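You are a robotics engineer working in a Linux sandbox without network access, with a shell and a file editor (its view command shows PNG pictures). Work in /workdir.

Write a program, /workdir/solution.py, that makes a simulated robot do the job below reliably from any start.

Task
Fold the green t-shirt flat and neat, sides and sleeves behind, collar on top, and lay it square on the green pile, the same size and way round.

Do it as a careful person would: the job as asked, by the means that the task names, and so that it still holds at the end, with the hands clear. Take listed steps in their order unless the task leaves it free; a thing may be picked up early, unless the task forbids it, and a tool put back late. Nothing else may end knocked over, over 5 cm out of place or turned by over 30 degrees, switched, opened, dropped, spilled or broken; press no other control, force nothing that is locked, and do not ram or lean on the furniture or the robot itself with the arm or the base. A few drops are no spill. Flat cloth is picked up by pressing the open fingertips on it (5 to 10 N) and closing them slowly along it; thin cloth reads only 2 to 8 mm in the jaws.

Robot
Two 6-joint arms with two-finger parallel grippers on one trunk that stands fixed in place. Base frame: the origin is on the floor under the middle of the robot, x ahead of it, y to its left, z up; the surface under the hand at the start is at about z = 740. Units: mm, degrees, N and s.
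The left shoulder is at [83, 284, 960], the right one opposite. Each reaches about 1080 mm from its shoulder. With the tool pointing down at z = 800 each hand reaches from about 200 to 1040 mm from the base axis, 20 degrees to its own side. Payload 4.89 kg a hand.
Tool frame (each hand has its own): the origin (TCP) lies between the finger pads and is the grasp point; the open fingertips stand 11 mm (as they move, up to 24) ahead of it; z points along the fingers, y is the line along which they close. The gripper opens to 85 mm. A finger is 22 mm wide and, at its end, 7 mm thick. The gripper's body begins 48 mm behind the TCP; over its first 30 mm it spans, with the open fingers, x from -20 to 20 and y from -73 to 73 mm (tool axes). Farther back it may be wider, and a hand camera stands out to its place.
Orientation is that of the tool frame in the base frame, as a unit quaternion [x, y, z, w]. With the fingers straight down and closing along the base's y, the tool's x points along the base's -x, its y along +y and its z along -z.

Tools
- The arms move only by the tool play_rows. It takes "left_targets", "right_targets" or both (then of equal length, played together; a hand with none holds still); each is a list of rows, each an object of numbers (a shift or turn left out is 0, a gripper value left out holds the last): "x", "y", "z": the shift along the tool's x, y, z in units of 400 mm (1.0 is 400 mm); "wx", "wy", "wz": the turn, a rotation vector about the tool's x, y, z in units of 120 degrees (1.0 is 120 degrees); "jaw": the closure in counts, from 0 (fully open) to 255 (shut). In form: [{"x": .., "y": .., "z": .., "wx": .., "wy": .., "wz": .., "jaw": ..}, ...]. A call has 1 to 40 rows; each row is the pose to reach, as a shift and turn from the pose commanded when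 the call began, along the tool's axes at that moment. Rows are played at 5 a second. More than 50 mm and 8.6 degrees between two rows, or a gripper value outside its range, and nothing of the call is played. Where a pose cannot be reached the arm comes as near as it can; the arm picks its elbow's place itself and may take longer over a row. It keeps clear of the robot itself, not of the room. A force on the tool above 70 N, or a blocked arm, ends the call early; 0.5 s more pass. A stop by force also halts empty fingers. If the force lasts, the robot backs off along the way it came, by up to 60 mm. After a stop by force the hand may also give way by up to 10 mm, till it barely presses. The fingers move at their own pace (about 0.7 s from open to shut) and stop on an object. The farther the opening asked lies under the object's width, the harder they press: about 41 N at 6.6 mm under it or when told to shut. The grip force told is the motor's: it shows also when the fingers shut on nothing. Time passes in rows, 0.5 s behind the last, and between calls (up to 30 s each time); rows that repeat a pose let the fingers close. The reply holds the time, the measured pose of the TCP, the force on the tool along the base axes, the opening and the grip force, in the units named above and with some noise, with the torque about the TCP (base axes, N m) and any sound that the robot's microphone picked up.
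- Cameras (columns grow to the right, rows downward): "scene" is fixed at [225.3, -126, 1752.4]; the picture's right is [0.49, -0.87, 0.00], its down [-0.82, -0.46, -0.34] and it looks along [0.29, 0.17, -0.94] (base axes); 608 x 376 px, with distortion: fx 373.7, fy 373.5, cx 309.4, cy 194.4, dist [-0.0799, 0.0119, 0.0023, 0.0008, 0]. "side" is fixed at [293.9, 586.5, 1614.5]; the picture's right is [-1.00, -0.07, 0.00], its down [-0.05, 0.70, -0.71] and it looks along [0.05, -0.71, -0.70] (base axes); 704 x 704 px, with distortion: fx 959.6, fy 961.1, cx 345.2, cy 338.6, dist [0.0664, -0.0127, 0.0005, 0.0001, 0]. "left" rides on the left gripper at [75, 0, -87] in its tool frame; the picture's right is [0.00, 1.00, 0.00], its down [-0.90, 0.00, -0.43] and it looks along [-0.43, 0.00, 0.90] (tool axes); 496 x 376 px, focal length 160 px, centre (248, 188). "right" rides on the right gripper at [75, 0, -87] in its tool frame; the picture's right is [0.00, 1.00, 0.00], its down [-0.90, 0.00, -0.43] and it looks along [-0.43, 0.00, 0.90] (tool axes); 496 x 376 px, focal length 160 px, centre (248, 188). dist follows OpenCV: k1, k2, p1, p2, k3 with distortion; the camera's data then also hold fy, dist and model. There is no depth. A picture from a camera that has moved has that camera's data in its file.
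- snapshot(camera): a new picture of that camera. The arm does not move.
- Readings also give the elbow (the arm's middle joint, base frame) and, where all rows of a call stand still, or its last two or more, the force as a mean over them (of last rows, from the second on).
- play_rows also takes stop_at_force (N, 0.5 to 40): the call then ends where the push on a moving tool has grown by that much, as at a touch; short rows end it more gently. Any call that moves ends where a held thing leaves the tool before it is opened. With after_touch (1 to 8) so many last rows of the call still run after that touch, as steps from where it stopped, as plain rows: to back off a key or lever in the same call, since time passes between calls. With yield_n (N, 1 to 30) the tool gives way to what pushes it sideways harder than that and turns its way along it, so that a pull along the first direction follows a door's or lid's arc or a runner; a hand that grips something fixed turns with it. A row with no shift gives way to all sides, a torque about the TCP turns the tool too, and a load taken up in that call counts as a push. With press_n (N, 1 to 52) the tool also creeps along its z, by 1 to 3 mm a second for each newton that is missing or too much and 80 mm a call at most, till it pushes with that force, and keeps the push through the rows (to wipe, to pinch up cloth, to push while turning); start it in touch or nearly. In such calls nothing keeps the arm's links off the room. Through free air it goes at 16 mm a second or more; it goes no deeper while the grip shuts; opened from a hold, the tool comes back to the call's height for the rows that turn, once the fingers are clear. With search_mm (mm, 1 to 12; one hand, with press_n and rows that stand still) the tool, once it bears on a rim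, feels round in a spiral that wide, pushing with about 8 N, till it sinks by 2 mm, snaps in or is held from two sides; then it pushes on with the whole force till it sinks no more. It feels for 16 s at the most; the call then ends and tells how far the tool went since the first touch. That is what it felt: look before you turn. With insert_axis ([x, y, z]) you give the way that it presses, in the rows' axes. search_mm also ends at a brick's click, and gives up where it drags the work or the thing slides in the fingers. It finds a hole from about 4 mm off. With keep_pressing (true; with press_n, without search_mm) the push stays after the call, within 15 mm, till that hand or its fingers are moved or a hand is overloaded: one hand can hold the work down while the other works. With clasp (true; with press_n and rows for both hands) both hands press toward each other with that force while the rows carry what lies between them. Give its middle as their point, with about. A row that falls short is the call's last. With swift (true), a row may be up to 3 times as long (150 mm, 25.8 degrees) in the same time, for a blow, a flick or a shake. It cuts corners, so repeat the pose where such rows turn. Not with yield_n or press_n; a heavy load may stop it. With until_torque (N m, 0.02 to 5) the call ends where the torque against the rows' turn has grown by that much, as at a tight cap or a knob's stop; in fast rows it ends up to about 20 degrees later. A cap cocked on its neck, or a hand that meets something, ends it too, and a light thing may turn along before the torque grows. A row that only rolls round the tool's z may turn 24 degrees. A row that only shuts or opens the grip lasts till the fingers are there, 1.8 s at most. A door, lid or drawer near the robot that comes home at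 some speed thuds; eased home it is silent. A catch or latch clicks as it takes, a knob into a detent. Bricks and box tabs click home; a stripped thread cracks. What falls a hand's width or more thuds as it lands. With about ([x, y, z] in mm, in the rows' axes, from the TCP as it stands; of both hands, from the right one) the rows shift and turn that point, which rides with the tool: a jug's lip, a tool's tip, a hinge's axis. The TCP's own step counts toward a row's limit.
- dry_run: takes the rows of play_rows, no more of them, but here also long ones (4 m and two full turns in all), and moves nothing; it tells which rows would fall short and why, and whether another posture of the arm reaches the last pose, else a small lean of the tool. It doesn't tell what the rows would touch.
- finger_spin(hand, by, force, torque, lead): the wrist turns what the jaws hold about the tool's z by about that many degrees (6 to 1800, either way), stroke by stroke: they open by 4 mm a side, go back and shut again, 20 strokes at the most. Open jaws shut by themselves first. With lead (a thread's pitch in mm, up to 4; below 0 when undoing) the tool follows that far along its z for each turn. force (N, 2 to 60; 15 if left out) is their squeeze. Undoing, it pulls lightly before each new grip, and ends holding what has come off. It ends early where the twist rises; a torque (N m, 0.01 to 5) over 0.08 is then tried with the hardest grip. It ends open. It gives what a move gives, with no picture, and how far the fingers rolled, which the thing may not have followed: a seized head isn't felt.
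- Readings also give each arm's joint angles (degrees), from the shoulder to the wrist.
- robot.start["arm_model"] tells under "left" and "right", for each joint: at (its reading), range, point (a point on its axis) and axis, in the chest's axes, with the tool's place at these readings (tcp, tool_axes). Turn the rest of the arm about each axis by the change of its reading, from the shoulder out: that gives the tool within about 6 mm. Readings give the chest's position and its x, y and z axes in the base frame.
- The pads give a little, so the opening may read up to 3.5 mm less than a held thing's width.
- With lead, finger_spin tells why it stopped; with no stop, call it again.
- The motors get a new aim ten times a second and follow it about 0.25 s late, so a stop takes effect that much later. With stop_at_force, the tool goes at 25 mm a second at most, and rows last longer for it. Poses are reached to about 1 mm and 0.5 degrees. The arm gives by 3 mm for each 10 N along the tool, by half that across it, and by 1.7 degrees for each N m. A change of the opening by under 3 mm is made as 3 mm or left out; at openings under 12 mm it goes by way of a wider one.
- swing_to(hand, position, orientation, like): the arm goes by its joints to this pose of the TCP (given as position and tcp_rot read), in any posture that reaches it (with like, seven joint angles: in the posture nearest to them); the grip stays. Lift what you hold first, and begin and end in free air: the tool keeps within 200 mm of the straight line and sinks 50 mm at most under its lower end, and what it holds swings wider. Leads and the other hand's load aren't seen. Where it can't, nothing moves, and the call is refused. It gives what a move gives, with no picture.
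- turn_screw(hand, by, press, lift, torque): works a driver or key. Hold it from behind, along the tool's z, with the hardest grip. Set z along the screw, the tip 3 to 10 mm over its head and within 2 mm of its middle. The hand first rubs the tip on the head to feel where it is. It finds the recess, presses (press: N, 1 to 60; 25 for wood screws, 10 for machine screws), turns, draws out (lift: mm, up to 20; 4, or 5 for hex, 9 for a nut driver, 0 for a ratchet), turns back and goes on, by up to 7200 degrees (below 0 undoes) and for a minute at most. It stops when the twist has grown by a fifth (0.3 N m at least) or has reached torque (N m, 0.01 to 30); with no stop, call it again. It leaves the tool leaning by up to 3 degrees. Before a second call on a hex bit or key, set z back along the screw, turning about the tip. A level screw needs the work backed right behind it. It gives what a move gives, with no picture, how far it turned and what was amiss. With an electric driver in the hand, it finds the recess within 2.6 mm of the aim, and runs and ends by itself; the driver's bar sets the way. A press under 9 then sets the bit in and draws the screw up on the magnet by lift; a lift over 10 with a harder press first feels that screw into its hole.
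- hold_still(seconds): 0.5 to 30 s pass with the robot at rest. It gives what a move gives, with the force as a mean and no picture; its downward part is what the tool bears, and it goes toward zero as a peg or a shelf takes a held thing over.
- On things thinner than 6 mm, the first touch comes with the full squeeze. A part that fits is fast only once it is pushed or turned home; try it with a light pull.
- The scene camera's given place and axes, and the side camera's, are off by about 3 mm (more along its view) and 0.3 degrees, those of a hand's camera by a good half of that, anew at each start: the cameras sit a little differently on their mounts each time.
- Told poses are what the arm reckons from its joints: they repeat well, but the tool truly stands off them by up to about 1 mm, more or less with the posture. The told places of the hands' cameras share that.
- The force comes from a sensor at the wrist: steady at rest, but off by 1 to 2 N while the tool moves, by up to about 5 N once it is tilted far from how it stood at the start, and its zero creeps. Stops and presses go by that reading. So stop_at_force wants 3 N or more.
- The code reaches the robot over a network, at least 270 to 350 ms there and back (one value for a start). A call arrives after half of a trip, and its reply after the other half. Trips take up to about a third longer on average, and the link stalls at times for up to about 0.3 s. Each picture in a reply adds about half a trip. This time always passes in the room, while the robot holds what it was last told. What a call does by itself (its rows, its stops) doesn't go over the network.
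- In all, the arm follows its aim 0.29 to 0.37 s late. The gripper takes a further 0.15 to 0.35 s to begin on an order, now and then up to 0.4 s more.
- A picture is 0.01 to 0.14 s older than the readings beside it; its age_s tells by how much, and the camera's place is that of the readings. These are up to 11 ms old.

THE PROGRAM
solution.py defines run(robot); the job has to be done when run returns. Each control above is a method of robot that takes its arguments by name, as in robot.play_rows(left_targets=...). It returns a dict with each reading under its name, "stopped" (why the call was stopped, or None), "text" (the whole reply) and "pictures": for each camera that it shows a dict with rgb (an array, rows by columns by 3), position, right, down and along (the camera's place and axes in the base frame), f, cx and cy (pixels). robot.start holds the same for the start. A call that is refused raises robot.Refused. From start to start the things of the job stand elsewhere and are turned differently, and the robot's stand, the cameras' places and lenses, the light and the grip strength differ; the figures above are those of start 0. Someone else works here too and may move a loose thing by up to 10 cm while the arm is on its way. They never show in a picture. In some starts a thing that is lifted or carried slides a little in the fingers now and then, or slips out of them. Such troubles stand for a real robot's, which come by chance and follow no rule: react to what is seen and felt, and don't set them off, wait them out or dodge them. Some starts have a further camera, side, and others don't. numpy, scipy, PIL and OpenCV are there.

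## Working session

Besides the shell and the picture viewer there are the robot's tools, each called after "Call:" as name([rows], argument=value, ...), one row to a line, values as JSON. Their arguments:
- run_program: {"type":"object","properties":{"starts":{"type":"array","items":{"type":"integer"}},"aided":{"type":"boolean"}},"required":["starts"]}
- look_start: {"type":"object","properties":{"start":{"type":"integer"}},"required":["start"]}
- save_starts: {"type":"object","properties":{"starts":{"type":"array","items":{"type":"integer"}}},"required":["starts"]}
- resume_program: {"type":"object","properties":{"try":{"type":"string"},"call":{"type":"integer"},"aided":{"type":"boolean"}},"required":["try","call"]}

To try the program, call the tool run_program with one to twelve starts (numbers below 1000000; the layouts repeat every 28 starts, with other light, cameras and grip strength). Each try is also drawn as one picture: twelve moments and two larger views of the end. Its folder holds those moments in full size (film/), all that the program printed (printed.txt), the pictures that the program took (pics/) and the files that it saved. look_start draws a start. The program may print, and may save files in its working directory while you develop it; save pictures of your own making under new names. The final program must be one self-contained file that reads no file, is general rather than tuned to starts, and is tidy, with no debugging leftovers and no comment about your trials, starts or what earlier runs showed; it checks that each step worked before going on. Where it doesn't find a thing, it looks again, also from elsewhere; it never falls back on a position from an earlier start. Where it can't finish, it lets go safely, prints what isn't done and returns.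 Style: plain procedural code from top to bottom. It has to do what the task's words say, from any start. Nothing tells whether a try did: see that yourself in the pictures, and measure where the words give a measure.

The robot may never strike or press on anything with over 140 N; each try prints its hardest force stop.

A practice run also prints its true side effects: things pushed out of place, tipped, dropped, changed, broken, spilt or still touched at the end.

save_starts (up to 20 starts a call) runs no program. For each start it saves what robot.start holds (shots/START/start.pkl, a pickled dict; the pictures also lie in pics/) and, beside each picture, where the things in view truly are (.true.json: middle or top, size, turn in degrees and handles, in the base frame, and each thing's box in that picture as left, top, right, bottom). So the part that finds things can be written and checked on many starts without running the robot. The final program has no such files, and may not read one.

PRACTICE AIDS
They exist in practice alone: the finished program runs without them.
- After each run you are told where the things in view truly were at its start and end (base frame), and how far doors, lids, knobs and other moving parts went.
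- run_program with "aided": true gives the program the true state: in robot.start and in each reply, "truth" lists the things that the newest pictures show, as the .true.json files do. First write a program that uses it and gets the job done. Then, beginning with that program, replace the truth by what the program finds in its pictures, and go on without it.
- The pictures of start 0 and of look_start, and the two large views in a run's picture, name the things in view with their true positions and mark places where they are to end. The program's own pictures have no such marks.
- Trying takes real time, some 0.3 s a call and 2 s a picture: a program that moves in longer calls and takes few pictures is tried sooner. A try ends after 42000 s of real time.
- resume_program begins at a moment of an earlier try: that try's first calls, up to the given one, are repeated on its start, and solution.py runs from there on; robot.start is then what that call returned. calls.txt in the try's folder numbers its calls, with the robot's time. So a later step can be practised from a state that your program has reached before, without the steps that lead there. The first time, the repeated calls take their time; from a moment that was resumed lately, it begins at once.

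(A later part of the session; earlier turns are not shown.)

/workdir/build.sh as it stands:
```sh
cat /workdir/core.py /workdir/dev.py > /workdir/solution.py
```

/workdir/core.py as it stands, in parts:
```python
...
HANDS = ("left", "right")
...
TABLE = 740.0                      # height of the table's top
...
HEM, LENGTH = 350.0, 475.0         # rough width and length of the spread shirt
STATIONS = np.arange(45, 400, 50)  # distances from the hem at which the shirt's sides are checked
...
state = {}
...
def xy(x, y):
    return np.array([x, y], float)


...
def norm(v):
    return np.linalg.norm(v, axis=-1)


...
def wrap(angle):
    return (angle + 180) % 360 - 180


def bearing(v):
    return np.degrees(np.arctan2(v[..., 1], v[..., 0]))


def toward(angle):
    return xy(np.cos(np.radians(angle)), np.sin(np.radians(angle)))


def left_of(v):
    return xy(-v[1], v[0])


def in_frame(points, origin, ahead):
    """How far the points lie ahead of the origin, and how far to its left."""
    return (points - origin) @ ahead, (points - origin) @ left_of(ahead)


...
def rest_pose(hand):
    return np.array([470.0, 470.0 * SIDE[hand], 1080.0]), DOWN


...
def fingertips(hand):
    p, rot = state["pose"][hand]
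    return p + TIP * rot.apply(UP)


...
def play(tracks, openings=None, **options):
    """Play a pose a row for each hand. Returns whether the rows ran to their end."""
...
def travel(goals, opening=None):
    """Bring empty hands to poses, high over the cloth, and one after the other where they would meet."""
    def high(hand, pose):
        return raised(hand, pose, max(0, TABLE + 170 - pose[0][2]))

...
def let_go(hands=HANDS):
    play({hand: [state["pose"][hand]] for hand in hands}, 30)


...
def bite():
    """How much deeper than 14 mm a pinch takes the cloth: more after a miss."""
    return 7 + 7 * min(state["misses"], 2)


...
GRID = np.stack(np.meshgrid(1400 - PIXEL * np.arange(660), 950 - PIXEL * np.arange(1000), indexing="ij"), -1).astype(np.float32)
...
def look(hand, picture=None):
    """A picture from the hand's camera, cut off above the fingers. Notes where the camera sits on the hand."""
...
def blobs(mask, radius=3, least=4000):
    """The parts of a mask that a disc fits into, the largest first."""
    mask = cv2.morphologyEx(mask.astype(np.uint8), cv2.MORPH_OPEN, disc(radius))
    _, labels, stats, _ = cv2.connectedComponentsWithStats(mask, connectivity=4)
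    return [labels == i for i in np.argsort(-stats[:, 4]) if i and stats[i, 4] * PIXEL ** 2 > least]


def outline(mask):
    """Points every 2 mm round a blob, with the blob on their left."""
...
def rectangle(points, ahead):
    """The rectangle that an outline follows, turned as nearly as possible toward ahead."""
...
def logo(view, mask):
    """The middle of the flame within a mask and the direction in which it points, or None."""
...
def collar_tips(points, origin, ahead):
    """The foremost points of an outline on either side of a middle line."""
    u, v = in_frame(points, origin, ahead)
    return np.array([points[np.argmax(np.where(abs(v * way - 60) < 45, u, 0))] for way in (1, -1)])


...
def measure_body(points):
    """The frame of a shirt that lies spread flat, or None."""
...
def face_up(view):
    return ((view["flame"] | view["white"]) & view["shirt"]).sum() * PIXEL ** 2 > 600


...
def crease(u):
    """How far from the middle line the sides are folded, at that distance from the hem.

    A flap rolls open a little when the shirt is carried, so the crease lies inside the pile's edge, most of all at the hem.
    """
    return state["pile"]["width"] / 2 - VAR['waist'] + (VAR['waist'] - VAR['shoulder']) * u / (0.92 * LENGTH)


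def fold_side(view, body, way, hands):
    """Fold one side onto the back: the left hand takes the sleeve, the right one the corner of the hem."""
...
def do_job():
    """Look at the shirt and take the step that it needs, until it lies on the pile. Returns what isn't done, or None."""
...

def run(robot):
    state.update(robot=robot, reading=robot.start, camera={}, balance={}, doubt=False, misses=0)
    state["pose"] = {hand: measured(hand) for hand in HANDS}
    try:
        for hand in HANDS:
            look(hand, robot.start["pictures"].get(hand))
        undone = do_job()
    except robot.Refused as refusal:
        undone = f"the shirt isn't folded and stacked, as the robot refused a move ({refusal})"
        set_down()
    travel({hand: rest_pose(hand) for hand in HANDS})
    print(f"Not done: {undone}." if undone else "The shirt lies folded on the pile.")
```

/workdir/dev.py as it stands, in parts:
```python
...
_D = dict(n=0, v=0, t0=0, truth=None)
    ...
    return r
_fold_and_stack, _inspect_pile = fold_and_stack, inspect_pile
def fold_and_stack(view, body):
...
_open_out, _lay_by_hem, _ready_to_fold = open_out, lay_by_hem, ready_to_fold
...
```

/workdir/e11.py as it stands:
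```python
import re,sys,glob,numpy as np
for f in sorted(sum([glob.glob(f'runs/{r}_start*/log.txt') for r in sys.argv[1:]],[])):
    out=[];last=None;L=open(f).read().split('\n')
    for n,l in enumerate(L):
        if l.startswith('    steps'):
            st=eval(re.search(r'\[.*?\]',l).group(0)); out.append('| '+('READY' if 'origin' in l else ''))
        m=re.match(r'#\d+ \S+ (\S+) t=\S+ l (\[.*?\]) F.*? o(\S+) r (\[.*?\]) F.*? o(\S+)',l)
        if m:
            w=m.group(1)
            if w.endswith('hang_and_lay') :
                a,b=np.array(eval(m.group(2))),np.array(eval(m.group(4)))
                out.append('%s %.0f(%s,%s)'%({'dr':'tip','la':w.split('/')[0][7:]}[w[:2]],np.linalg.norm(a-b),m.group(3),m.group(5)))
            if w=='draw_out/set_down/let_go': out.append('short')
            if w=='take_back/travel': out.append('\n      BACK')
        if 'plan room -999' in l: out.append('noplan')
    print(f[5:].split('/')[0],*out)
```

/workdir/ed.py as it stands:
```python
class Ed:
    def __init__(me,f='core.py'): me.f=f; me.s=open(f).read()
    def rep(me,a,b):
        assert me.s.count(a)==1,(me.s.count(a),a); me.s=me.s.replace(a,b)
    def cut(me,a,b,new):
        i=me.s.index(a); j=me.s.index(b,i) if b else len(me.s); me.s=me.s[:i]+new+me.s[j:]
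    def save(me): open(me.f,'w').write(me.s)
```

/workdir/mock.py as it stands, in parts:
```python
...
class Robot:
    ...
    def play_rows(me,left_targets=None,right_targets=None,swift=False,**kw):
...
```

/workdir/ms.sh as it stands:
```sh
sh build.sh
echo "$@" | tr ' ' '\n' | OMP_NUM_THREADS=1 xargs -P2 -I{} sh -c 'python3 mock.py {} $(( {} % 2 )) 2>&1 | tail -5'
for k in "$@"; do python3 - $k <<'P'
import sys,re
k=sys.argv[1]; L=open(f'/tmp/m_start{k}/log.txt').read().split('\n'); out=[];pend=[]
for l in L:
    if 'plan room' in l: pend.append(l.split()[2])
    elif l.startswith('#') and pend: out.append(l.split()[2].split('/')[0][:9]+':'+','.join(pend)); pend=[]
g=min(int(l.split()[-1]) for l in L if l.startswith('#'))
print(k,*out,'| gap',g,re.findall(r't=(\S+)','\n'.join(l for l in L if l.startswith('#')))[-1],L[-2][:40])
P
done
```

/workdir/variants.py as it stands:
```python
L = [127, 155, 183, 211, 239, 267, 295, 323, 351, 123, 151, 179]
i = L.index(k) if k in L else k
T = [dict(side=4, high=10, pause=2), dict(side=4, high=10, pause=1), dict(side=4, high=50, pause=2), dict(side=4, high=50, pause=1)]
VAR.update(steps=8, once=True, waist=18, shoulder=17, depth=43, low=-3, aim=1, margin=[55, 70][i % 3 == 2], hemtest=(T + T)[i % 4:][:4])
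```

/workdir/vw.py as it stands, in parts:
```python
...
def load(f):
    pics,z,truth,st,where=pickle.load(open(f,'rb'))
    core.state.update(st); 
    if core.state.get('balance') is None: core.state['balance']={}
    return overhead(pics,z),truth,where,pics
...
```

```bash
cd /workdir; cat > e26.py <<'E'
# inspection values against the truth
import glob,pickle,sys,re,numpy as np
from vw import *
R=[]
for f in sorted(sum([glob.glob(f'runs/{r}_start*/log.txt') for r in sys.argv[1:]],[])):
  d=f[:-8]; log=open(f).read()
  start=eval(re.search(r"^(\[\{'name': 'folded.*)$",log,re.M).group(1))[0]; c=np.array(start['centre'][:2]); pa=toward(start['yaw']+90)
  for n,v in enumerate(re.findall(r'view (v\d+) after call \d+ inspect',log)):
    view,truth,_,_=load(f'{d}/{v}.pkl'); t=[x for x in truth if x['name']=='green t-shirt'][0]; pile=state['pile']
    part=min(blobs(view['cloth'],3,25000),key=lambda p:norm(GRID[p].mean(0)-c)); pts=outline(part); mark=logo(view,part)
    if not mark: print(d,'no mark'); continue
    off=np.array(in_frame(pts,pile['centre'],pile['ahead'])); low,high=off.min(1),off.max(1)
    col=in_frame(collar_tips(pts,*mark).mean(0),pile['centre'],pile['ahead'])
    nu,nv=in_frame(np.array(t['neck'][:2]),c,pa); cu,cv=in_frame(np.array(t['corners'])[:,:2],c,pa); mu,mv=in_frame(np.array(t['centre'][:2]),c,pa)
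    fl=in_frame(mark[0],pile['flame'],pile['ahead'])
    row=[col[1],col[1]-(low[1]+high[1])/2,*fl,wrap(bearing(mark[1])-bearing(pile['ahead'])),nv,nv-mv,nu,mu,mv,low[0],high[0],low[1],high[1],pile['length']/2,pile['width']/2]
    print('%-15s'%f'{d[5:]}.{n+1}','est col %3.0f rel %3.0f flame %3.0f %3.0f dir %3.0f | true neck v %3.0f rel %3.0f u %3.0f mid %3.0f %3.0f | u %4.0f %3.0f v %4.0f %3.0f half %3.0f %3.0f'%tuple(row)); R.append(row)
R=np.array(R); np.set_printoptions(precision=1,suppress=True,linewidth=200); print(R.mean(0)); print(R.std(0))
for tgt in (5,6):
  for cols in ([0],[1],[3],[0,3],[1,3],[0,3,4],[1,3,4]):
    A=np.c_[R[:,cols],np.ones(len(R))]; w=np.linalg.lstsq(A,R[:,tgt],rcond=None)[0]; print(tgt,cols,np.round(w,2).tolist(),'%.1f'%(A@w-R[:,tgt]).std())
E
python3 e26.py 014 015 016
```

```text
014_start56.1   est col -30 rel -22 flame  23 -27 dir -10 | true neck v -32 rel -22 u 132 mid   0 -11 | u -118 137 v -119 105 half 116 105
014_start56.2   est col   4 rel   5 flame   4   4 dir  -4 | true neck v   1 rel   4 u 115 mid  -3  -3 | u -116 126 v -103 102 half 116 105
014_start57.1   est col -39 rel -38 flame   7 -14 dir -16 | true neck v -41 rel -36 u 109 mid  -7  -4 | u -122 128 v -113 111 half 115 105
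014_start61.1   est col -29 rel -32 flame  10 -24 dir -10 | true neck v -29 rel -32 u 119 mid  -6   3 | u -121 130 v -107 114 half 116 105
014_start63.1   est col  -6 rel  -0 flame  16 -11 dir  -5 | true neck v -10 rel  -3 u 122 mid  -0  -6 | u -121 128 v -121 109 half 116 105
014_start64.1   est col -17 rel -11 flame  14 -12 dir  -6 | true neck v -19 rel -15 u 116 mid  -0  -4 | u -118 126 v -109  98 half 116 105
014_start67.1   est col -17 rel -10 flame  11 -16 dir  -5 | true neck v -20 rel -15 u 117 mid  -7  -5 | u -120 130 v -116 102 half 116 105
014_start68.1   est col -10 rel  -0 flame  16  -9 dir  -4 | true neck v -15 rel  -8 u 127 mid  -5  -7 | u -122 134 v -120 100 half 116 105
014_start69.1   est col -21 rel -19 flame  21 -20 dir  -7 | true neck v -23 rel -22 u 121 mid  -1  -0 | u -118 131 v -108 103 half 116 105
014_start69.2   est col   0 rel  -8 flame  21  -9 dir  -4 | true neck v  -1 rel   1 u 125 mid   2  -1 | u -115 138 v  -99 114 half 116 105
014_start70.1   est col -29 rel -30 flame  23 -24 dir -10 | true neck v -30 rel -22 u 125 mid   4  -8 | u -111 135 v -110 111 half 116 105
014_start72.1   est col -20 rel -17 flame  19  -9 dir  -7 | true neck v -24 rel -17 u 122 mid   1  -8 | u -118 129 v -134 127 half 117 106
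014_start72.2   est col  19 rel  19 flame  20  11 dir  -3 | true neck v  14 rel  14 u 124 mid  -1  -0 | u -120 138 v -113 112 half 116 105
014_start76.1   est col -26 rel -25 flame  11 -24 dir -10 | true neck v -24 rel -21 u 117 mid  -4  -2 | u -120 126 v -110 106 half 115 104
014_start79.1   est col  18 rel  11 flame   5   4 dir   1 | true neck v  15 rel   5 u 116 mid -10  10 | u -133 125 v  -98 111 half 116 105
014_start79.2   est col   8 rel   0 flame   9  -8 dir  -2 | true neck v   5 rel  -2 u 121 mid -16   6 | u -138 127 v  -99 115 half 116 105
015_start102.1  est col  23 rel  11 flame   1  -4 dir  11 | true neck v  21 rel  17 u 107 mid  -8   4 | u -121 120 v  -99 124 half 116 105
015_start107.1  est col  -4 rel -12 flame  12 -17 dir   2 | true neck v  -7 rel  -8 u 120 mid  -3   2 | u -117 126 v -103 118 half 116 105
015_start107.2  est col  -9 rel  -5 flame   9 -12 dir  -6 | true neck v -11 rel  -9 u 122 mid  -2  -3 | u -121 135 v -108 101 half 116 105
015_start109.1  est col -18 rel -19 flame  12 -15 dir  -7 | true neck v -18 rel -19 u 123 mid  -8   1 | u -124 132 v -116 120 half 116 104
015_start109.2  est col  -1 rel  -3 flame  18 -16 dir  -2 | true neck v  -4 rel  -4 u 122 mid  -9  -0 | u -132 129 v -105 108 half 116 105
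015_start110.1  est col -17 rel  -5 flame  26 -25 dir  -5 | true neck v -20 rel -12 u 134 mid  10  -8 | u -112 145 v -133 109 half 116 105
015_start110.2  est col  -7 rel  -7 flame  16  -9 dir  -3 | true neck v  -9 rel  -3 u 117 mid   1  -6 | u -118 130 v -110 109 half 116 105
015_start111.1  est col  32 rel  23 flame  15  18 dir   3 | true neck v  29 rel  25 u 122 mid  -2   4 | u -117 132 v  -99 116 half 116 105
015_start111.2  est col  21 rel  19 flame  25   8 dir  -3 | true neck v  19 rel  20 u 127 mid   9  -1 | u -111 136 v -109 113 half 116 105
015_start85.1   est col  15 rel  12 flame   7   3 dir  -0 | true neck v  12 rel  11 u 117 mid -10   1 | u -127 125 v -105 111 half 115 104
015_start85.2   est col  30 rel  17 flame  19  19 dir   8 | true neck v  40 rel  34 u 116 mid  -0   6 | u -124 133 v -105 131 half 115 105
015_start87.1   est col  18 rel   8 flame  16  10 dir   2 | true neck v  17 rel   3 u 117 mid -17  13 | u -134 127 v -101 120 half 116 105
015_start87.2   est col -19 rel -22 flame  18 -12 dir  -8 | true neck v -22 rel -18 u 114 mid -10  -4 | u -131 123 v -111 117 half 116 105
015_start88.1   est col  -5 rel  -6 flame   7  -5 dir  -4 | true neck v  -8 rel  -7 u 121 mid -12  -1 | u -128 129 v -103 105 half 116 105Traceback (most recent call last):
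  File "/workdir/e26.py", line 7, in <module>
    start=eval(re.search(r"^(\[\{'name': 'folded.*)$",log,re.M).group(1))[0]; c=np.array(start['centre'][:2]); pa=toward(start['yaw']+90)
               ^^^^^^^^^^^^^^^^^^^^^^^^^^^^^^^^^^^^^^^^^^^^^^^^^^^^^^
AttributeError: 'NoneType' object has no attribute 'group'
```

```bash
cd /workdir; python3 - <<'E'
s=open('e26.py').read()
s=s.replace("""  start=eval(re.search(r"^(\\[\\{'name': 'folded.*)$",log,re.M).group(1))[0]; c=np.array(start['centre'][:2]); pa=toward(start['yaw']+90)
""","""  start=re.search(r"^(\\[\\{'name': 'folded.*)$",log,re.M); start=start and eval(start.group(1))[0]
""").replace("pile=state['pile']\n","pile=state['pile']\n    if start: c=np.array(start['centre'][:2]); pa=toward(start['yaw']+90)\n    else: pa=pile['ahead']; c=pile['centre']+3*pa+3*left_of(pa)\n")
open('e26.py','w').write(s)
E
python3 e26.py 014 015 016 | tail -32
```

```text
015_start87.2   est col -19 rel -22 flame  18 -12 dir  -8 | true neck v -22 rel -18 u 114 mid -10  -4 | u -131 123 v -111 117 half 116 105
015_start88.1   est col  -5 rel  -6 flame   7  -5 dir  -4 | true neck v  -8 rel  -7 u 121 mid -12  -1 | u -128 129 v -103 105 half 116 105
015_start90.1   est col  -7 rel  -8 flame  16 -14 dir  -0 | true neck v  -8 rel  -4 u  92 mid -10  -4 | u -131 109 v -116 119 half 117 105
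015_start90.2   est col   8 rel  -3 flame   9  -6 dir   0 | true neck v   2 rel   0 u 115 mid  -2   2 | u -120 124 v -110 134 half 117 106
015_start93.1   est col -10 rel  -7 flame  12   8 dir  -6 | true neck v   5 rel   8 u 118 mid   4  -3 | u -114 128 v -111 104 half 116 105
015_start93.2   est col  13 rel  11 flame  12  -1 dir   2 | true neck v  10 rel   9 u 115 mid  -2   1 | u -120 127 v -103 108 half 116 105
015_start97.1   est col -29 rel -23 flame  11 -26 dir -10 | true neck v -30 rel -27 u 121 mid  -4  -3 | u -118 131 v -115 103 half 116 104
015_start97.2   est col   9 rel   9 flame  24 -12 dir  -2 | true neck v   7 rel   7 u 126 mid   2   1 | u -116 132 v  -98  99 half 115 104
016_start127.1  est col  23 rel  16 flame  15   8 dir   1 | true neck v  22 rel  22 u 116 mid   6  -1 | u -115 130 v  -99 113 half 116 105
016_start151.1  est col  29 rel  16 flame  17   1 dir   7 | true neck v  24 rel  19 u 116 mid   1   4 | u -122 131 v  -98 124 half 116 105
016_start155.1  est col  12 rel   9 flame  14   2 dir   1 | true neck v  10 rel   9 u 122 mid  -4   1 | u -121 131 v  -99 104 half 116 105
016_start179.1  est col -25 rel -20 flame  18 -28 dir  -6 | true neck v -27 rel -19 u 119 mid   0  -8 | u -115 132 v -115 106 half 116 105
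016_start183.1  est col  -0 rel  -4 flame  31  -2 dir  -2 | true neck v  -1 rel  -3 u 129 mid   6   2 | u -111 130 v  -98 104 half 116 105
016_start239.1  est col  14 rel   3 flame  -4  25 dir   0 | true neck v  11 rel   6 u 110 mid  -9   5 | u -126 122 v  -99 121 half 117 106
016_start267.1  est col  15 rel   8 flame   5   7 dir   3 | true neck v  11 rel  10 u 112 mid  -4   1 | u -119 124 v  -98 114 half 116 105
016_start351.1  est col   2 rel  -3 flame   9  -7 dir  -9 | true neck v   3 rel  -0 u 115 mid  -5   3 | u -121 125 v -103 114 half 117 106
[  -1.9   -3.7   14.2   -6.6   -3.1   -3.5   -2.7  118.8   -3.1   -0.7 -120.9  129.2 -107.9  111.5  116.   104.9]
[18.7 15.   6.9 13.   5.3 18.9 15.9  6.9  6.   5.   6.2  5.7  8.8  8.4  0.4  0.3]
5 [0] [0.99, -1.62] 3.6
5 [1] [1.17, 0.85] 6.8
5 [3] [1.24, 4.64] 9.9
5 [0, 3] [0.88, 0.18, -0.64] 3.4
5 [1, 3] [0.87, 0.44, 2.64] 5.8
5 [0, 3, 4] [0.82, 0.2, 0.2, 0.03] 3.3
5 [1, 3, 4] [0.56, 0.45, 1.06, 4.82] 4.7
6 [0] [0.81, -1.22] 4.7
6 [1] [1.0, 0.97] 5.0
6 [3] [1.02, 3.95] 8.7
6 [0, 3] [0.71, 0.17, -0.31] 4.5
6 [1, 3] [0.81, 0.27, 2.07] 4.5
6 [0, 3, 4] [0.67, 0.18, 0.13, 0.13] 4.5
6 [1, 3, 4] [0.65, 0.28, 0.56, 3.22] 4.1
```

```bash
cd /workdir; python3 e11.py 013 014 015 016 | cut -c1-330; grep -l -i "refus" runs/01[2-6]*/log.txt; grep -h "^    !" runs/01[4-6]*/log.txt | sed 's/[0-9.]\+/N/g' | cut -c1-140 | sort | uniq -c | sort -rn | head -20
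```

```text
013_start37 |  tip 493(2.2,3.3) |  apex 410(3.7,3.0) |  hem 355(1.9,1.9) | READY
013_start38 |  tip 493(2.4,4.0) |  hem 347(3.6,2.0) | READY
013_start40 |  tip 467(2.4,3.7) |  hem 312(3.7,2.4) |  hem 331(2.4,2.7) | READY
013_start46 |  tip 491(2.4,4.0) |  hem 345(2.8,2.8) |  hem 352(2.8,3.2) | READY
013_start49 |  tip 454(2.4,4.3) |  hem 344(2.4,2.4) | READY
013_start50 |  tip 497(2.4,3.1) |  hem 334(2.9,3.1) | READY
013_start52 |  tip 466(2.3,4.4) |  hem 350(2.7,2.3) | READY
013_start53 |  tip 493(2.4,4.3) |  hem 345(4.1,3.2) | READY
013_start54 |  tip 488(2.4,3.2) |  hem 335(3.5,3.2) | READY
013_start55 |  tip 459(2.0,4.0) |  hem 347(2.8,3.6) | READY
013_start58 |  tip 466(2.3,4.6) |  hem 338(2.7,2.7) |  hem 340(3.4,3.4) | READY
013_start60 |  tip 480(2.4,6.4) |  hem 345(2.0,2.4) | READY
014_start56 |  tip 494(2.8,4.0) |  hem 339(2.8,3.2) | READY 
      BACK |  short |  tip 426(2.0,4.4) |  apex 540(2.0,4.0) |  apex 484(2.4,3.6) |  hem 358(2.8,2.0) | READY
014_start57 |  tip 500(2.4,3.5) |  hem 345(2.4,2.9) | READY 
      BACK |  short |  short |  tip 417(3.5,4.0) |  noplan noplan noplan noplan |  noplan noplan noplan noplan |  noplan noplan noplan noplan |  tip 413(2.4,5.1) | 
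014_start61 |  tip 455(2.4,2.4) |  hem 350(3.5,2.4) | READY 
      BACK |  short |  short |  short |  short |  short |  short |  short | 
014_start63 |  tip 500(2.4,4.4) |  hem 342(2.4,2.0) |  hem 350(2.4,2.8) | READY 
      BACK |  short |  short |  short |  short |  short |  short | 
014_start64 |  tip 457(2.4,3.9) |  hem 344(2.4,2.7) |  hem 344(3.3,2.7) | READY 
      BACK |  short |  short |  short |  short |  short |  short | 
014_start67 |  tip 475(2.4,4.4) |  noplan hem 348(2.4,1.5) |  hem 355(3.3,2.4) | READY 
      BACK |  short |  short |  short |  short |  short |  short | 
014_start68 |  tip 468(2.5,3.2) |  hem 343(2.5,1.4) |  hem 347(2.2,2.5) | READY 
      BACK |  short |  short |  tip 485(4.3,2.9) |  apex 445(3.2,3.2) |  |  tip 464(4.0,6.5) | 
014_start69 |  tip 446(2.8,4.5) |  hem 346(3.5,2.5) | READY 
      BACK |  short |  short |  tip 460(4.5,3.5) |  hem 326(3.5,2.8) | READY
014_start70 |  tip 503(2.3,3.2) |  hem 322(2.9,3.2) | READY 
      BACK |  short |  short |  short |  tip 586(3.6,3.2) |  apex 487(2.9,3.2) |  hem 334(3.6,2.3) |  hem 344(2.0,2.9) | 
014_start72 |  tip 485(2.4,3.1) |  hem 335(3.1,3.1) | READY 
      BACK |  short |  tip 464(2.4,4.3) |  hem 349(2.4,2.9) | READY
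014_start76 |  tip 451(2.9,5.2) |  hem 329(2.9,2.9) |  hem 341(3.6,3.2) | READY 
      BACK |  short |  tip 430(3.6,4.4) |  apex 421(2.3,2.9) |  apex 456(3.6,3.2) |  apex 368(3.6,3.2) |  tip 476(4.4,3.6) | 
014_start79 |  tip 472(2.4,5.6) |  hem 344(2.8,2.0) | READY 
      BACK |  short |  tip 435(4.8,3.2) |  apex 521(2.8,3.2) |  apex 434(4.4,6.8) |  hem 330(2.8,3.2) | READY
015_start102 |  tip 497(2.4,2.7) |  hem 345(3.2,2.4) |  hem 353(1.9,2.4) | READY 
      BACK |  |  hem 420(2.7,1.9) |  tip 433(4.3,3.2) |  hem 227(1.9,5.1) |  tip 495(4.3,4.1) |  hem 353(2.7,1.9) |  hem 356(2.7,1.9) | 
015_start107 |  tip 486(2.3,5.9) |  hem 344(3.3,2.3) | READY 
      BACK |  |  hem 420(2.6,2.6) |  tip 486(4.3,5.0) |  apex 503(3.3,4.0) |  hem 334(2.6,2.3) | READY
015_start109 |  tip 490(2.4,3.1) |  hem 331(2.7,2.0) | READY 
      BACK |  |  tip 574(3.1,3.7) |  apex 515(3.1,2.4) |  hem 347(2.0,1.7) |  tip 471(2.4,4.1) |  hem 335(3.1,2.7) | READY
015_start110 |  tip 502(2.7,3.6) |  hem 342(3.6,2.7) | READY 
      BACK |  |  tip 488(4.8,4.0) |  apex 515(3.1,2.3) |  hem 340(2.7,2.7) |  hem 337(2.7,3.1) | READY
015_start111 |  tip 453(2.4,4.4) |  hem 288(2.4,2.8) |  tip 522(2.8,3.6) |  hem 349(2.8,2.0) |  hem 353(2.8,3.2) | READY 
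      BACK |  |  tip 529(3.2,4.0) |  apex 501(2.4,3.2) |  hem 341(2.0,1.6) |  hem 343(2.8,2.4) | READY
015_start85 |  tip 468(2.4,3.6) |  hem 324(2.0,2.4) | READY 
      BACK |  tip 386(3.2,3.6) |  hem 314(1.6,1.6) |  hem 328(2.4,3.6) |  hem 336(2.8,3.6) |  tip 545(3.6,2.8) |  apex 427(3.6,3.2) |  hem 332(2.4,3.6) |  hem 332(3.2,2.8) | READY
015_start87 |  tip 494(2.3,4.0) |  apex 420(3.6,3.3) |  hem 415(4.0,2.6) |  tip 464(5.0,3.6) |  apex 413(4.0,2.6) | READY 
      BACK |  tip 456(6.9,4.3) |  hem 330(2.0,3.3) | READY
015_start88 |  tip 469(2.5,4.3) |  hem 347(1.9,1.6) | READY 
      BACK |  |  tip 408(4.0,4.0) |  apex 436(3.7,1.9) |  apex 503(2.5,4.0) |  hem 349(2.8,1.9) |  hem 348(2.5,2.5) | READY
015_start90 |  tip 464(2.4,3.5) |  hem 340(2.8,2.8) | READY 
      BACK |  tip 434(4.9,3.8) |  hem 335(2.8,3.5) | READY 
      BACK
015_start93 |  tip 504(2.5,3.5) |  apex 419(3.5,2.0) |  hem 350(4.0,3.2) | READY 
      BACK |  |  tip 509(2.8,3.2) |  apex 516(2.8,2.5) |  hem 353(2.5,2.5) |  hem 343(3.5,2.8) | READY
015_start97 |  tip 492(2.1,3.2) |  hem 346(3.2,2.1) | READY 
      BACK |  |  tip 486(4.4,3.2) |  hem 348(3.2,2.5) |  hem 348(2.5,2.5) | READY
015_start99 |  tip 459(2.4,4.9) |  noplan hem 335(3.5,3.1) |  hem 345(3.1,3.1) |  hem 354(3.1,3.1) |  tip 441(3.5,3.1) |  noplan hem 323(3.5,3.1) |  noplan hem 337(3.5,2.8) |  hem 340(3.1,3.5) |  tip 444(2.4,2.8) |  noplan hem 338(3.1,3.1) |  noplan hem 333(3.5,2.8) | 
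016_start123 |  tip 495(2.3,3.9) |  apex 414(3.6,2.3) |  hem 351(2.9,2.1) |  hem 352(2.3,2.3) |  hem 339(2.9,2.3) |  hem 347(2.9,3.6) |  hem 346(2.9,3.1) |  tip 544(3.9,2.9) | 
016_start127 |  tip 504(2.4,4.0) |  apex 413(4.8,1.9) |  hem 340(3.1,2.4) |  hem 346(3.1,2.4) |  hem 369(1.2,1.9) |  hem 355(1.6,2.9) | READY
016_start151 |  tip 467(2.3,4.4) |  noplan hem 347(2.3,2.1) |  hem 353(2.7,2.3) |  hem 346(3.1,2.3) |  hem 349(3.6,2.3) | READY
016_start155 |  tip 471(2.4,4.1) |  noplan hem 329(2.7,2.4) |  hem 337(3.7,3.1) |  hem 341(2.7,2.7) |  hem 344(2.7,2.7) | READY
016_start179 |  tip 453(2.8,4.4) |  noplan hem 343(2.8,2.4) |  hem 341(3.2,2.8) |  hem 349(3.2,2.8) |  hem 347(3.2,3.2) | READY
016_start183 |  tip 499(2.0,4.1) |  noplan hem 338(2.4,2.0) |  hem 358(2.7,2.0) |  hem 344(3.2,2.4) |  hem 346(3.2,2.0) | READY
016_start211 |  tip 512(2.4,2.9) |  noplan hem 371(3.5,2.9) |  hem 370(2.9,2.9) |  |  tip 457(3.3,4.4) |  noplan hem 327(2.9,3.3) |  noplan hem 348(3.3,3.3) |  hem 356(3.3,3.3) | 
016_start239 |  tip 490(2.3,3.6) |  apex 409(3.6,2.3) |  hem 312(3.2,3.6) |  hem 319(2.3,3.6) |  hem 335(3.2,3.2) |  hem 335(2.9,3.2) |  hem 341(3.2,3.2) | READY
016_start267 |  tip 509(2.5,3.6) |  noplan hem 328(3.6,4.0) |  hem 338(2.9,2.5) |  hem 344(3.6,2.9) |  hem 342(3.6,2.9) | READY
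016_start295 |  tip 480(2.4,3.6) |  noplan hem 306(3.6,2.0) |  tip 536(3.2,3.2) |  apex 422(4.4,4.8) |  hem 269(4.0,3.6) |  tip 451(4.4,2.8) |  apex 432(2.4,5.2) |  apex 500(4.8,2.8) | 
016_start323 |  tip 494(2.3,3.0) |  noplan hem 337(2.3,3.0) |  hem 351(3.0,4.2) |  hem 343(3.4,3.4) |  hem 347(3.0,3.0) |  hem 345(3.0,3.4) |  tip 477(4.2,2.7) |  noplan hem 312(3.0,2.3) | 
016_start351 |  tip 481(2.4,3.1) |  noplan hem 336(3.6,2.4) |  hem 350(2.9,3.1) |  hem 354(2.4,3.1) |  hem 355(3.1,3.1) |  hem 348(3.1,2.9) | READY
    114     ! ["stopped in row N (left hand): the force on the tool changed by as much as was asked; the commanded pose now lies on the row's line, 
     99     ! ["stopped in row N (right hand): the force on the tool changed by as much as was asked; the commanded pose now lies on the row's line,
      6     ! ['right hand out of reach, approached as far as the arm can: row N (row N: the arm would meet the other arm; short by N mm and N degre
      4     ! ['left hand out of reach, approached as far as the arm can: row N (row N: the arm would meet the other arm; short by N mm and N degree
      2     ! ['right hand out of reach, approached as far as the arm can: row N (row N: joint N at its end (N is at the shoulder); short by N mm an
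      2     ! ['left hand out of reach, approached as far as the arm can: row N (row N: joint N at its end (N is at the shoulder); short by N mm and
      1     ! ['left hand out of reach, approached as far as the arm can: row N (row N: the arm is stretched; short by N mm and N degrees)', "stoppe
```

```bash
cd /workdir; head -c 1500 runs/016_start127/calls.txt; ls runs/016_start127/pics | head; cat runs/016_start127/printed.txt | head -30; ls runs/016_start127/film; for d in runs/01[456]*; do echo $d $(grep '^#' $d/log.txt | tail -1 | awk '{print $1,$2,$4}') $(grep -c '^    steps' $d/log.txt) $(grep -c ^CYCLE $d/log.txt); done
```

```text
1 3.0 s play_rows
2 3.4 s snapshot
3 3.9 s snapshot
4 7.5 s play_rows
5 7.8 s snapshot
6 8.4 s snapshot
7 12.4 s play_rows
8 12.8 s snapshot
9 14.9 s play_rows
10 15.3 s snapshot
11 19.1 s play_rows
12 19.4 s snapshot
13 20.1 s snapshot
14 23.7 s play_rows
15 27.2 s play_rows
16 30.4 s play_rows
17 32.6 s play_rows
18 36.4 s play_rows
19 40.2 s play_rows
20 43.4 s play_rows
21 43.8 s snapshot
22 48.2 s play_rows
23 51.4 s play_rows
24 53.4 s play_rows
25 56.7 s play_rows
26 58.9 s play_rows
27 63.5 s play_rows
28 65.7 s play_rows
29 68.7 s play_rows
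30 69.1 s snapshot
31 71.3 s play_rows
32 71.6 s snapshot
33 75.6 s play_rows
34 76.0 s snapshot
35 76.6 s snapshot
36 82.3 s play_rows
37 85.6 s play_rows
38 88.0 s play_rows
39 92.0 s play_rows
40 93.7 s play_rows
41 98.3 s play_rows
42 101.0 s play_rows
43 104.0 s play_rows
44 104.4 s snapshot
45 106.6 s play_rows
46 107.0 s snapshot
47 110.7 s play_rows
48 111.1 s snapshot
49 111.6 s snapshot
50 120.6 s play_rows
51 121.0 s snapshot
52 124.5 s play_rows
53 127.3 s play_rows
54 129.7 s play_rows
55 132.2 s play_rows
56 136.8 s play_rows
57 142.0 s play_rows
58 144.4 s play_rows
59 149.1 s play_rows
60 149.5 s snapshot
61 151.7 s play_rows
62 152.0 s snapshot
63 155.8 s play_rows
64 156.2 s snapshot
65 156.8 s snapshot
66 166.8 s play_rows
67 167.2 s snapshot
68 170.7 s play_rows
69 173.6 s play_rows
70 176.0 s play_rows
71 178.2 s play_rows
72 182.9 s play_rows
73 189.1 s play_rows
74 191.6 s play_rows
75 196.2 s play_rows
76 1000_left.json
000_left.png
000_right.json
000_right.png
000_scene.json
000_scene.png
000_side.json
000_side.png
002_left.json
002_left.png
00_0s.png
01_27s.png
02_48s.png
03_71s.png
04_88s.png
05_121s.png
06_144s.png
07_189s.png
08_228s.png
09_292s.png
10_350s.png
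11_423s.png
runs/014_start56 #237 [13270s] t=592.7 9 2
runs/014_start57 #226 [12490s] t=532.7 11 1
runs/014_start61 #240 [13980s] t=568.4 11 1
runs/014_start63 #238 [13351s] t=579.0 11 1
runs/014_start64 #238 [13516s] t=551.2 11 1
runs/014_start67 #242 [13295s] t=586.5 11 1
runs/014_start68 #237 [13706s] t=599.8 11 1
runs/014_start69 #227 [13874s] t=588.9 8 2
runs/014_start70 #240 [13248s] t=580.8 11 1
runs/014_start72 #224 [12525s] t=533.6 7 2
runs/014_start76 #234 [13854s] t=603.2 11 1
runs/014_start79 #247 [13999s] t=617.8 9 2
runs/015_start102 #262 [13884s] t=697.0 12 1
runs/015_start107 #241 [13265s] t=627.8 9 2
runs/015_start109 #261 [13416s] t=665.3 10 2
runs/015_start110 #239 [12430s] t=599.9 9 2
runs/015_start111 #293 [14731s] t=759.5 12 2
runs/015_start85 #291 [14751s] t=753.8 12 2
runs/015_start87 #243 [13185s] t=602.2 9 2
runs/015_start88 #228 [12196s] t=584.3 10 2
runs/015_start90 #199 [11338s] t=499.6 6 2
runs/015_start93 #253 [13183s] t=659.3 10 2
runs/015_start97 #233 [12903s] t=596.1 8 2
runs/015_start99 #212 [10352s] t=550.2 12 0
runs/016_start123 #156 [7782s] t=411.0 9 0
runs/016_start127 #158 [8338s] t=422.5 7 1
runs/016_start151 #143 [7819s] t=366.5 6 1
runs/016_start155 #143 [8079s] t=367.7 6 1
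runs/016_start179 #143 [7961s] t=371.6 6 1
runs/016_start183 #143 [7764s] t=374.4 6 1
runs/016_start211 #162 [8101s] t=412.8 9 0
runs/016_start239 #173 [8530s] t=453.8 8 1
runs/016_start267 #143 [7798s] t=371.3 6 1
runs/016_start295 #159 [8485s] t=397.2 9 0
runs/016_start323 #158 [8104s] t=418.9 9 0
runs/016_start351 #159 [8164s] t=413.5 7 1
```

```bash
cd /workdir; cat > e27.py <<'E'
# protrusion of the finished shirt beyond its fitted rectangle
import glob,pickle,sys,re,numpy as np
from vw import *
for f in sorted(sum([glob.glob(f'runs/{r}_start*/log.txt') for r in sys.argv[1:]],[])):
  d=f[:-8]; log=open(f).read()
  for n,v in enumerate(re.findall(r'view (v\d+) after call \d+ inspect',log)):
    view,truth,_,_=load(f'{d}/{v}.pkl'); pile=state['pile']; c=pile['centre']
    part=min(blobs(view['cloth'],3,25000),key=lambda p:norm(GRID[p].mean(0)-c)); points=outline(part); mark=logo(view,part)
    box=rectangle(points,pile['ahead']); out=abs(np.array(in_frame(points,box['centre'],box['ahead']))).max(1)-xy(box['length'],box['width'])/2
    off=np.array(in_frame(points,c,pile['ahead'])); low,high=off.min(1),off.max(1); size=xy(pile['length'],pile['width'])
    col=in_frame(collar_tips(points,*mark).mean(0),c,pile['ahead'])[1]
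    why=[w for w,b in dict(edge=(np.maximum(high,-low)>size/2+[28,25]).any(),size=(high-low>size+[37,30]).any(),out=out.max()>15,col=abs(col)>26,rel=abs(col-(low[1]+high[1])/2)>22,flame=norm(mark[0]-pile['flame'])>40).items() if b]
    print('%-15s'%f'{d[5:]}.{n+1}','out %3.0f %3.0f turn %4.1f'%(*out,wrap(bearing(box['ahead'])-bearing(pile['ahead']))),why)
E
python3 e27.py 013 014 015 016
```

```text
013_start37.1   out   7  16 turn -5.5 ['out']
013_start38.1   out  11  10 turn -4.2 ['size']
013_start40.1   out  11  11 turn -1.3 []
013_start46.1   out   4  11 turn -0.5 ['size', 'col', 'rel']
013_start49.1   out   7  13 turn -3.0 []
013_start52.1   out   5   5 turn -1.5 []
013_start53.1   out   9   5 turn -0.7 []
013_start54.1   out   6   7 turn  1.3 []
013_start55.1   out   8  19 turn  2.1 ['edge', 'size', 'out', 'col', 'rel']
013_start58.1   out  12   5 turn  2.3 []
014_start56.1   out   9   8 turn -2.5 ['col', 'rel']
014_start56.2   out   8   3 turn -1.1 []
014_start57.1   out  10   6 turn -2.1 ['col', 'rel']
014_start61.1   out  10  11 turn  0.3 ['col', 'rel']
014_start63.1   out   8  11 turn -1.7 []
014_start64.1   out   9   6 turn -2.3 []
014_start67.1   out   8  13 turn -2.8 []
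014_start68.1   out   5   8 turn -3.4 []
014_start69.1   out   8   5 turn -1.7 []
014_start69.2   out  18  10 turn  3.8 ['out']
014_start70.1   out  10   9 turn  0.2 ['col', 'rel']
014_start72.1   out   7  14 turn -0.7 ['edge', 'size']
014_start72.2   out  12   6 turn -2.7 []
014_start76.1   out   9   7 turn -1.4 ['col', 'rel']
014_start79.1   out   7   7 turn  1.5 []
014_start79.2   out  13   4 turn -0.0 []
015_start102.1  out   9   8 turn  4.4 []
015_start107.1  out   9  10 turn  2.7 []
015_start107.2  out  11  10 turn -1.6 []
015_start109.1  out  11   9 turn  0.8 []
015_start109.2  out   9   5 turn  0.1 []
015_start110.1  out   9  12 turn -4.7 ['edge', 'size']
015_start110.2  out  11  10 turn  0.1 []
015_start111.1  out   7   4 turn  2.9 ['col', 'rel']
015_start111.2  out  10   8 turn -0.5 []
015_start85.1   out   7   7 turn -0.3 []
015_start85.2   out  10  12 turn  3.4 ['edge', 'col']
015_start87.1   out   9   5 turn  0.5 []
015_start87.2   out   9   9 turn  1.1 []
015_start88.1   out   6   6 turn -1.3 []
015_start90.1   out   8   5 turn -2.6 []
015_start90.2   out  16   8 turn  4.6 ['edge', 'size', 'out']
015_start93.1   out  10  12 turn -1.5 []
015_start93.2   out  10   8 turn  1.4 []
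015_start97.1   out   9   7 turn -2.5 ['col', 'rel']
015_start97.2   out   9   2 turn  0.3 []
016_start127.1  out  11   7 turn  2.9 []
016_start151.1  out  11  12 turn  3.9 ['col']
016_start155.1  out  10   4 turn  0.9 []
016_start179.1  out  10   6 turn -0.5 []
016_start183.1  out   9   5 turn  1.7 []
016_start239.1  out   8   4 turn  1.8 []
016_start267.1  out   9   5 turn  1.5 []
016_start351.1  out  10   6 turn  0.2 []
```

```bash
cd /workdir; cat > edit17.py <<'E'
from ed import Ed
e=Ed()
e.rep('''state = {}
VAR = {}
''','''state = {}
''')
e.rep('''WOOD = np.array''','''STEPS = 22                         # the most steps that are spent on spreading and folding
WOOD = np.array''')
e.rep('''        state["reading"] = state["robot"].play_rows(**rows, **options)
''','''        try:
            state["reading"] = state["robot"].play_rows(**rows, **options)
        except state["robot"].Refused:
            return False
''')
e.rep('''    play({hand: [state["pose"][hand]] + track for hand, track in tracks.items()}, 30)
    return True
''','''    if not play({hand: [state["pose"][hand]] + track for hand, track in tracks.items()}, 30):
        let_go(poses)
    return True
''')
e.rep("+ VAR['margin'], -180","+ 70, -180")
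e.rep('''    more = (norm(fingertips("left") - fingertips("right")) - 12 - spans[1]) / 2
''','''    more = min((norm(fingertips("left") - fingertips("right")) - 12 - spans[1]) / 2, 6)
''')
e.rep('''    pause = 0 if inward is None else VAR['pause']
''','''    pause = 0 if inward is None else 2             # a shirt that hangs from an edge comes to rest before it is laid
''')
e.rep("xy(VAR['side'] * skew, 0)","xy(4 * skew, 0)")
e.rep("TABLE + LENGTH + 30 + VAR['high'], (line + skew) / 2), (top, TABLE + LENGTH + VAR['high'], skew),","TABLE + LENGTH + 40, (line + skew) / 2), (top, TABLE + LENGTH + 10, skew),")
e.cut('def crease(u):','def fold_side(','''def crease():
    """How far from the middle line the sides are folded: inside the pile's edge, as a flap rolls open a little when carried."""
    return state["pile"]["width"] / 2 - 16


''')
e.rep('''    low, high = origin + out * (crease(0) + VAR['low'] * way), origin + ahead * LENGTH + out * (crease(LENGTH) + 7 * way)  # the upper flap draws tighter
''','''    low = origin + out * (crease() - 3 * way)
    high = origin + ahead * LENGTH + out * (crease() + 1 + 7 * way)     # at the shoulder, the upper flap draws tighter
''')
e.rep('''- crease(STATIONS) for way in (-1, 1)}
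        print('    beyond', *beyond.values())
''','''- crease() for way in (-1, 1)}
''')
e.rep('''    depth = VAR['depth'] - 7 + bite()              # deep''','''    depth = 36 + bite()                            # deep''')
e.rep("toward(goal - 90 + VAR['aim'])","toward(goal - 89)")
e.cut('''    points, size = outline(part), xy(pile["length"], pile["width"])''','def take_back','''    points, size = outline(part), xy(pile["length"], pile["width"])
    offsets = np.array(in_frame(points, pile["centre"], pile["ahead"]))
    low, high = offsets.min(1), offsets.max(1)
    within = (np.maximum(high, -low) < size / 2 + [28, 25]).all() and (high - low < size + [37, 30]).all()
    box = rectangle(points, pile["ahead"])
    sticks_out = abs(np.array(in_frame(points, box["centre"], box["ahead"]))).max(1) - xy(box["length"], box["width"]) / 2
    collar = in_frame(collar_tips(points, *mark).mean(0), pile["centre"], pile["ahead"])[1]
    centred = abs(collar) < 26 and abs(collar - (low[1] + high[1]) / 2) < 22 and norm(mark[0] - pile["flame"]) < 40
    return True, bool(within and sticks_out.max() < 15 and centred and mark[1] @ pile["ahead"] > 0.9)


''')
e.rep("range(VAR['steps'], -1, -1)","range(STEPS, -1, -1)")
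e.rep("""        print('    steps', steps, body)
""","")
e.rep("if there and steps_left < 5:","if there and steps_left < 9:   # too few are left to spread and fold it anew")
e.rep("""            if VAR.get('once'): return 'once'
""","")
e.cut('''    try:
        for hand in HANDS:
            look(''','''    travel({hand: rest_pose(hand) for hand in HANDS})
    print(''','''    for hand in HANDS:
        look(hand, robot.start["pictures"].get(hand))
    undone = do_job()
''')
e.save()
E
python3 edit17.py; grep -n "VAR\|print" core.py
python3 - <<'E'
s=open('/workdir/dev.py').read()
i=s.index('_fold_and_stack, _inspect_pile'); j=s.index('def run(robot)')
s=s[:i]+'''_fold_and_stack, _inspect_pile, _ready_to_fold = fold_and_stack, inspect_pile, ready_to_fold
def fold_and_stack(view, body):
    _D['cycle'] = _D.get('cycle', 0) + 1; print('CYCLE', _D['cycle'], {})
    return _fold_and_stack(view, body)
def inspect_pile():
    there, neat = _inspect_pile(); print('    verdict', there, neat)
    return there, neat
def ready_to_fold(view):
    body = _ready_to_fold(view); print('    ready', bool(body), 'flat', bool(measure_body(view['outline'])), 'up', face_up(view)); print('    steps []', body)
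    return body
'''+s[j:]
import re
s=re.sub(r"    k = int\(_os.*\n","",s)
open('/workdir/dev.py','w').write(s)
E
cp dev.py /tmp/dev_new.py; time sh ms.sh 0 1 6 15 2>&1 | cut -c1-400
```

```text
631:    """The height at which two pictures agree on the print round the centre."""
1169:    print(f"Not done: {undone}." if undone else "The shirt lies folded on the pile.")
0 draw_out:32 draw_out:18 lay_by_he:17 fold_side:24 fold_side:25 fold_hem:26 carry_to_:21 take_back:87 draw_out:32 draw_out:80 draw_out:32 draw_out:18 lay_by_he:17 fold_side:24 fold_side:25 fold_hem:26 carry_to_:21 take_back:87 draw_out:32 draw_out:80 draw_out:32 draw_out:18 lay_by_he:17 fold_side:24 fold_side:27 fold_hem:25 carry_to_:21 take_back:87 draw_out:32 draw_out:80 draw_out:32 draw_out:18
1 draw_out:30 draw_out:20 lay_by_he:17 lay_by_he:19 fold_side:28 fold_side:29 fold_hem:23 carry_to_:20 take_back:90 draw_out:30 draw_out:80 draw_out:30 draw_out:20 lay_by_he:17 lay_by_he:19 fold_side:28 fold_side:29 fold_hem:23 carry_to_:20 take_back:90 draw_out:30 draw_out:80 draw_out:30 draw_out:20 lay_by_he:17 lay_by_he:19 fold_side:28 fold_side:29 fold_hem:21 carry_to_:20 take_back:90 draw_out
6 draw_out:20 draw_out:22 lay_by_he:13 fold_side:20 fold_side:60 fold_hem:18 carry_to_:-50,-37,-23,-10,3 take_back:18 draw_out:21 draw_out:32 draw_out:21 draw_out:22 lay_by_he:13 fold_side:20 fold_side:60 fold_hem:18 carry_to_:-50,-37,-23,-10,3 take_back:18 draw_out:21 draw_out:32 draw_out:21 draw_out:22 lay_by_he:13 fold_side:20 fold_side:60 fold_hem:18 carry_to_:-50,-37,-23,-10,3 take_back:18 dr
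15 draw_out:40 draw_out:43 lay_by_he:-999,-22,11 lay_by_he:-999,-22,11 fold_side:60 fold_side:21 fold_hem:25 carry_to_:23 take_back:20 draw_out:22 draw_out:80 draw_out:40 draw_out:36 lay_by_he:-999,-22,11 lay_by_he:-999,-22,11 fold_side:60 fold_side:22 fold_hem:21 carry_to_:23 | gap 29 449.2 The shirt lies folded on the pile.
real	3m4.825s
user	5m26.268s
sys	0m2.566s
```

```bash
cd /workdir; cat vw.py | head -30; cat > t17.py <<'E'
import glob,re,pickle,numpy as np
import core as c
c.top_height=lambda pictures,centre: c.state['pile']['top']+20
n=ok=0
for f in sorted(glob.glob('runs/01[56]_start*/log.txt')):
    d=f[:-8]
    for v in re.findall(r'view (v\d+) after call \d+ inspect',open(f).read()):
        pics,z,truth,st,w=pickle.load(open(f'{d}/{v}.pkl','rb')); c.state.update(st)
        c.look_at_pile=lambda centre: [pics[0],pics[0]]
        r=c.inspect_pile(); n+=1; ok+=r[1]
        if not r[1]: print(d,v,r)
print(ok,n)
E
python3 t17.py; cp core.py core_017.py; cp core.py solution.py; python3 -m pyflakes solution.py 2>&1 | head; awk 'length>140' solution.py | wc -l
```

```text
import sys, pickle, glob, re, cv2, numpy as np, core
from core import *
def load(f):
    pics,z,truth,st,where=pickle.load(open(f,'rb'))
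    core.state.update(st); 
    if core.state.get('balance') is None: core.state['balance']={}
    return overhead(pics,z),truth,where,pics
def tile(f,half=330,size=330,centre=None):
    view,truth,where,pics=load(f)
    t=[x for x in truth or [] if x['name']=='green t-shirt']
    im=np.clip(view['image']*1.3,0,255).astype(np.uint8)[...,::-1].copy()
    c=centre
    if c is None:
        m=shirt_in(view) if state.get('pile') else None
        if where=='' or 'check' in where or m is None: c=state['pile']['centre'] if state.get('pile') else xy(700,0)
        else: c=(GRID[m].min(0)+GRID[m].max(0))/2
    k=size/(2*half/PIXEL)
    px=to_pixels(np.array(c,float))
    M=np.array([[k,0,size/2-k*px[0]],[0,k,size/2-k*px[1]]],np.float32)
    out=cv2.warpAffine(im,M,(size,size),flags=cv2.INTER_CUBIC)
    def P(p): q=to_pixels(np.array(p[:2],float)); return tuple(int(v) for v in (M[:,:2]@q+M[:,2]))
    if t:
        for i,p in enumerate(t[0]['own_corners']): cv2.circle(out,P(p),3,(0,0,255) if i<2 else (255,0,255),-1); cv2.putText(out,str(i),P(p),0,.4,(255,255,255),1)
        cv2.circle(out,P(t[0]['neck']),3,(255,255,0),-1)
    if state.get('pile'): cv2.polylines(out,[np.array([P(p) for p in pile_corners()])],True,(0,255,255),1)
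    cv2.putText(out,re.sub(r'runs/|start|.pkl','',f)+' '+where[-22:],(3,12),0,.38,(0,255,255),1)
    return out
if __name__=='__main__':
    out,cols,half,size=sys.argv[1],*map(int,sys.argv[2:5])
    fs=[]
runs/015_start110 v19 (True, False)
runs/015_start111 v29 (True, False)
runs/015_start85 v54 (True, False)
runs/015_start90 v35 (True, False)
runs/015_start97 v19 (True, False)
runs/016_start151 v28 (True, False)
22 28
python3.13: No module named pyflakes
3
```

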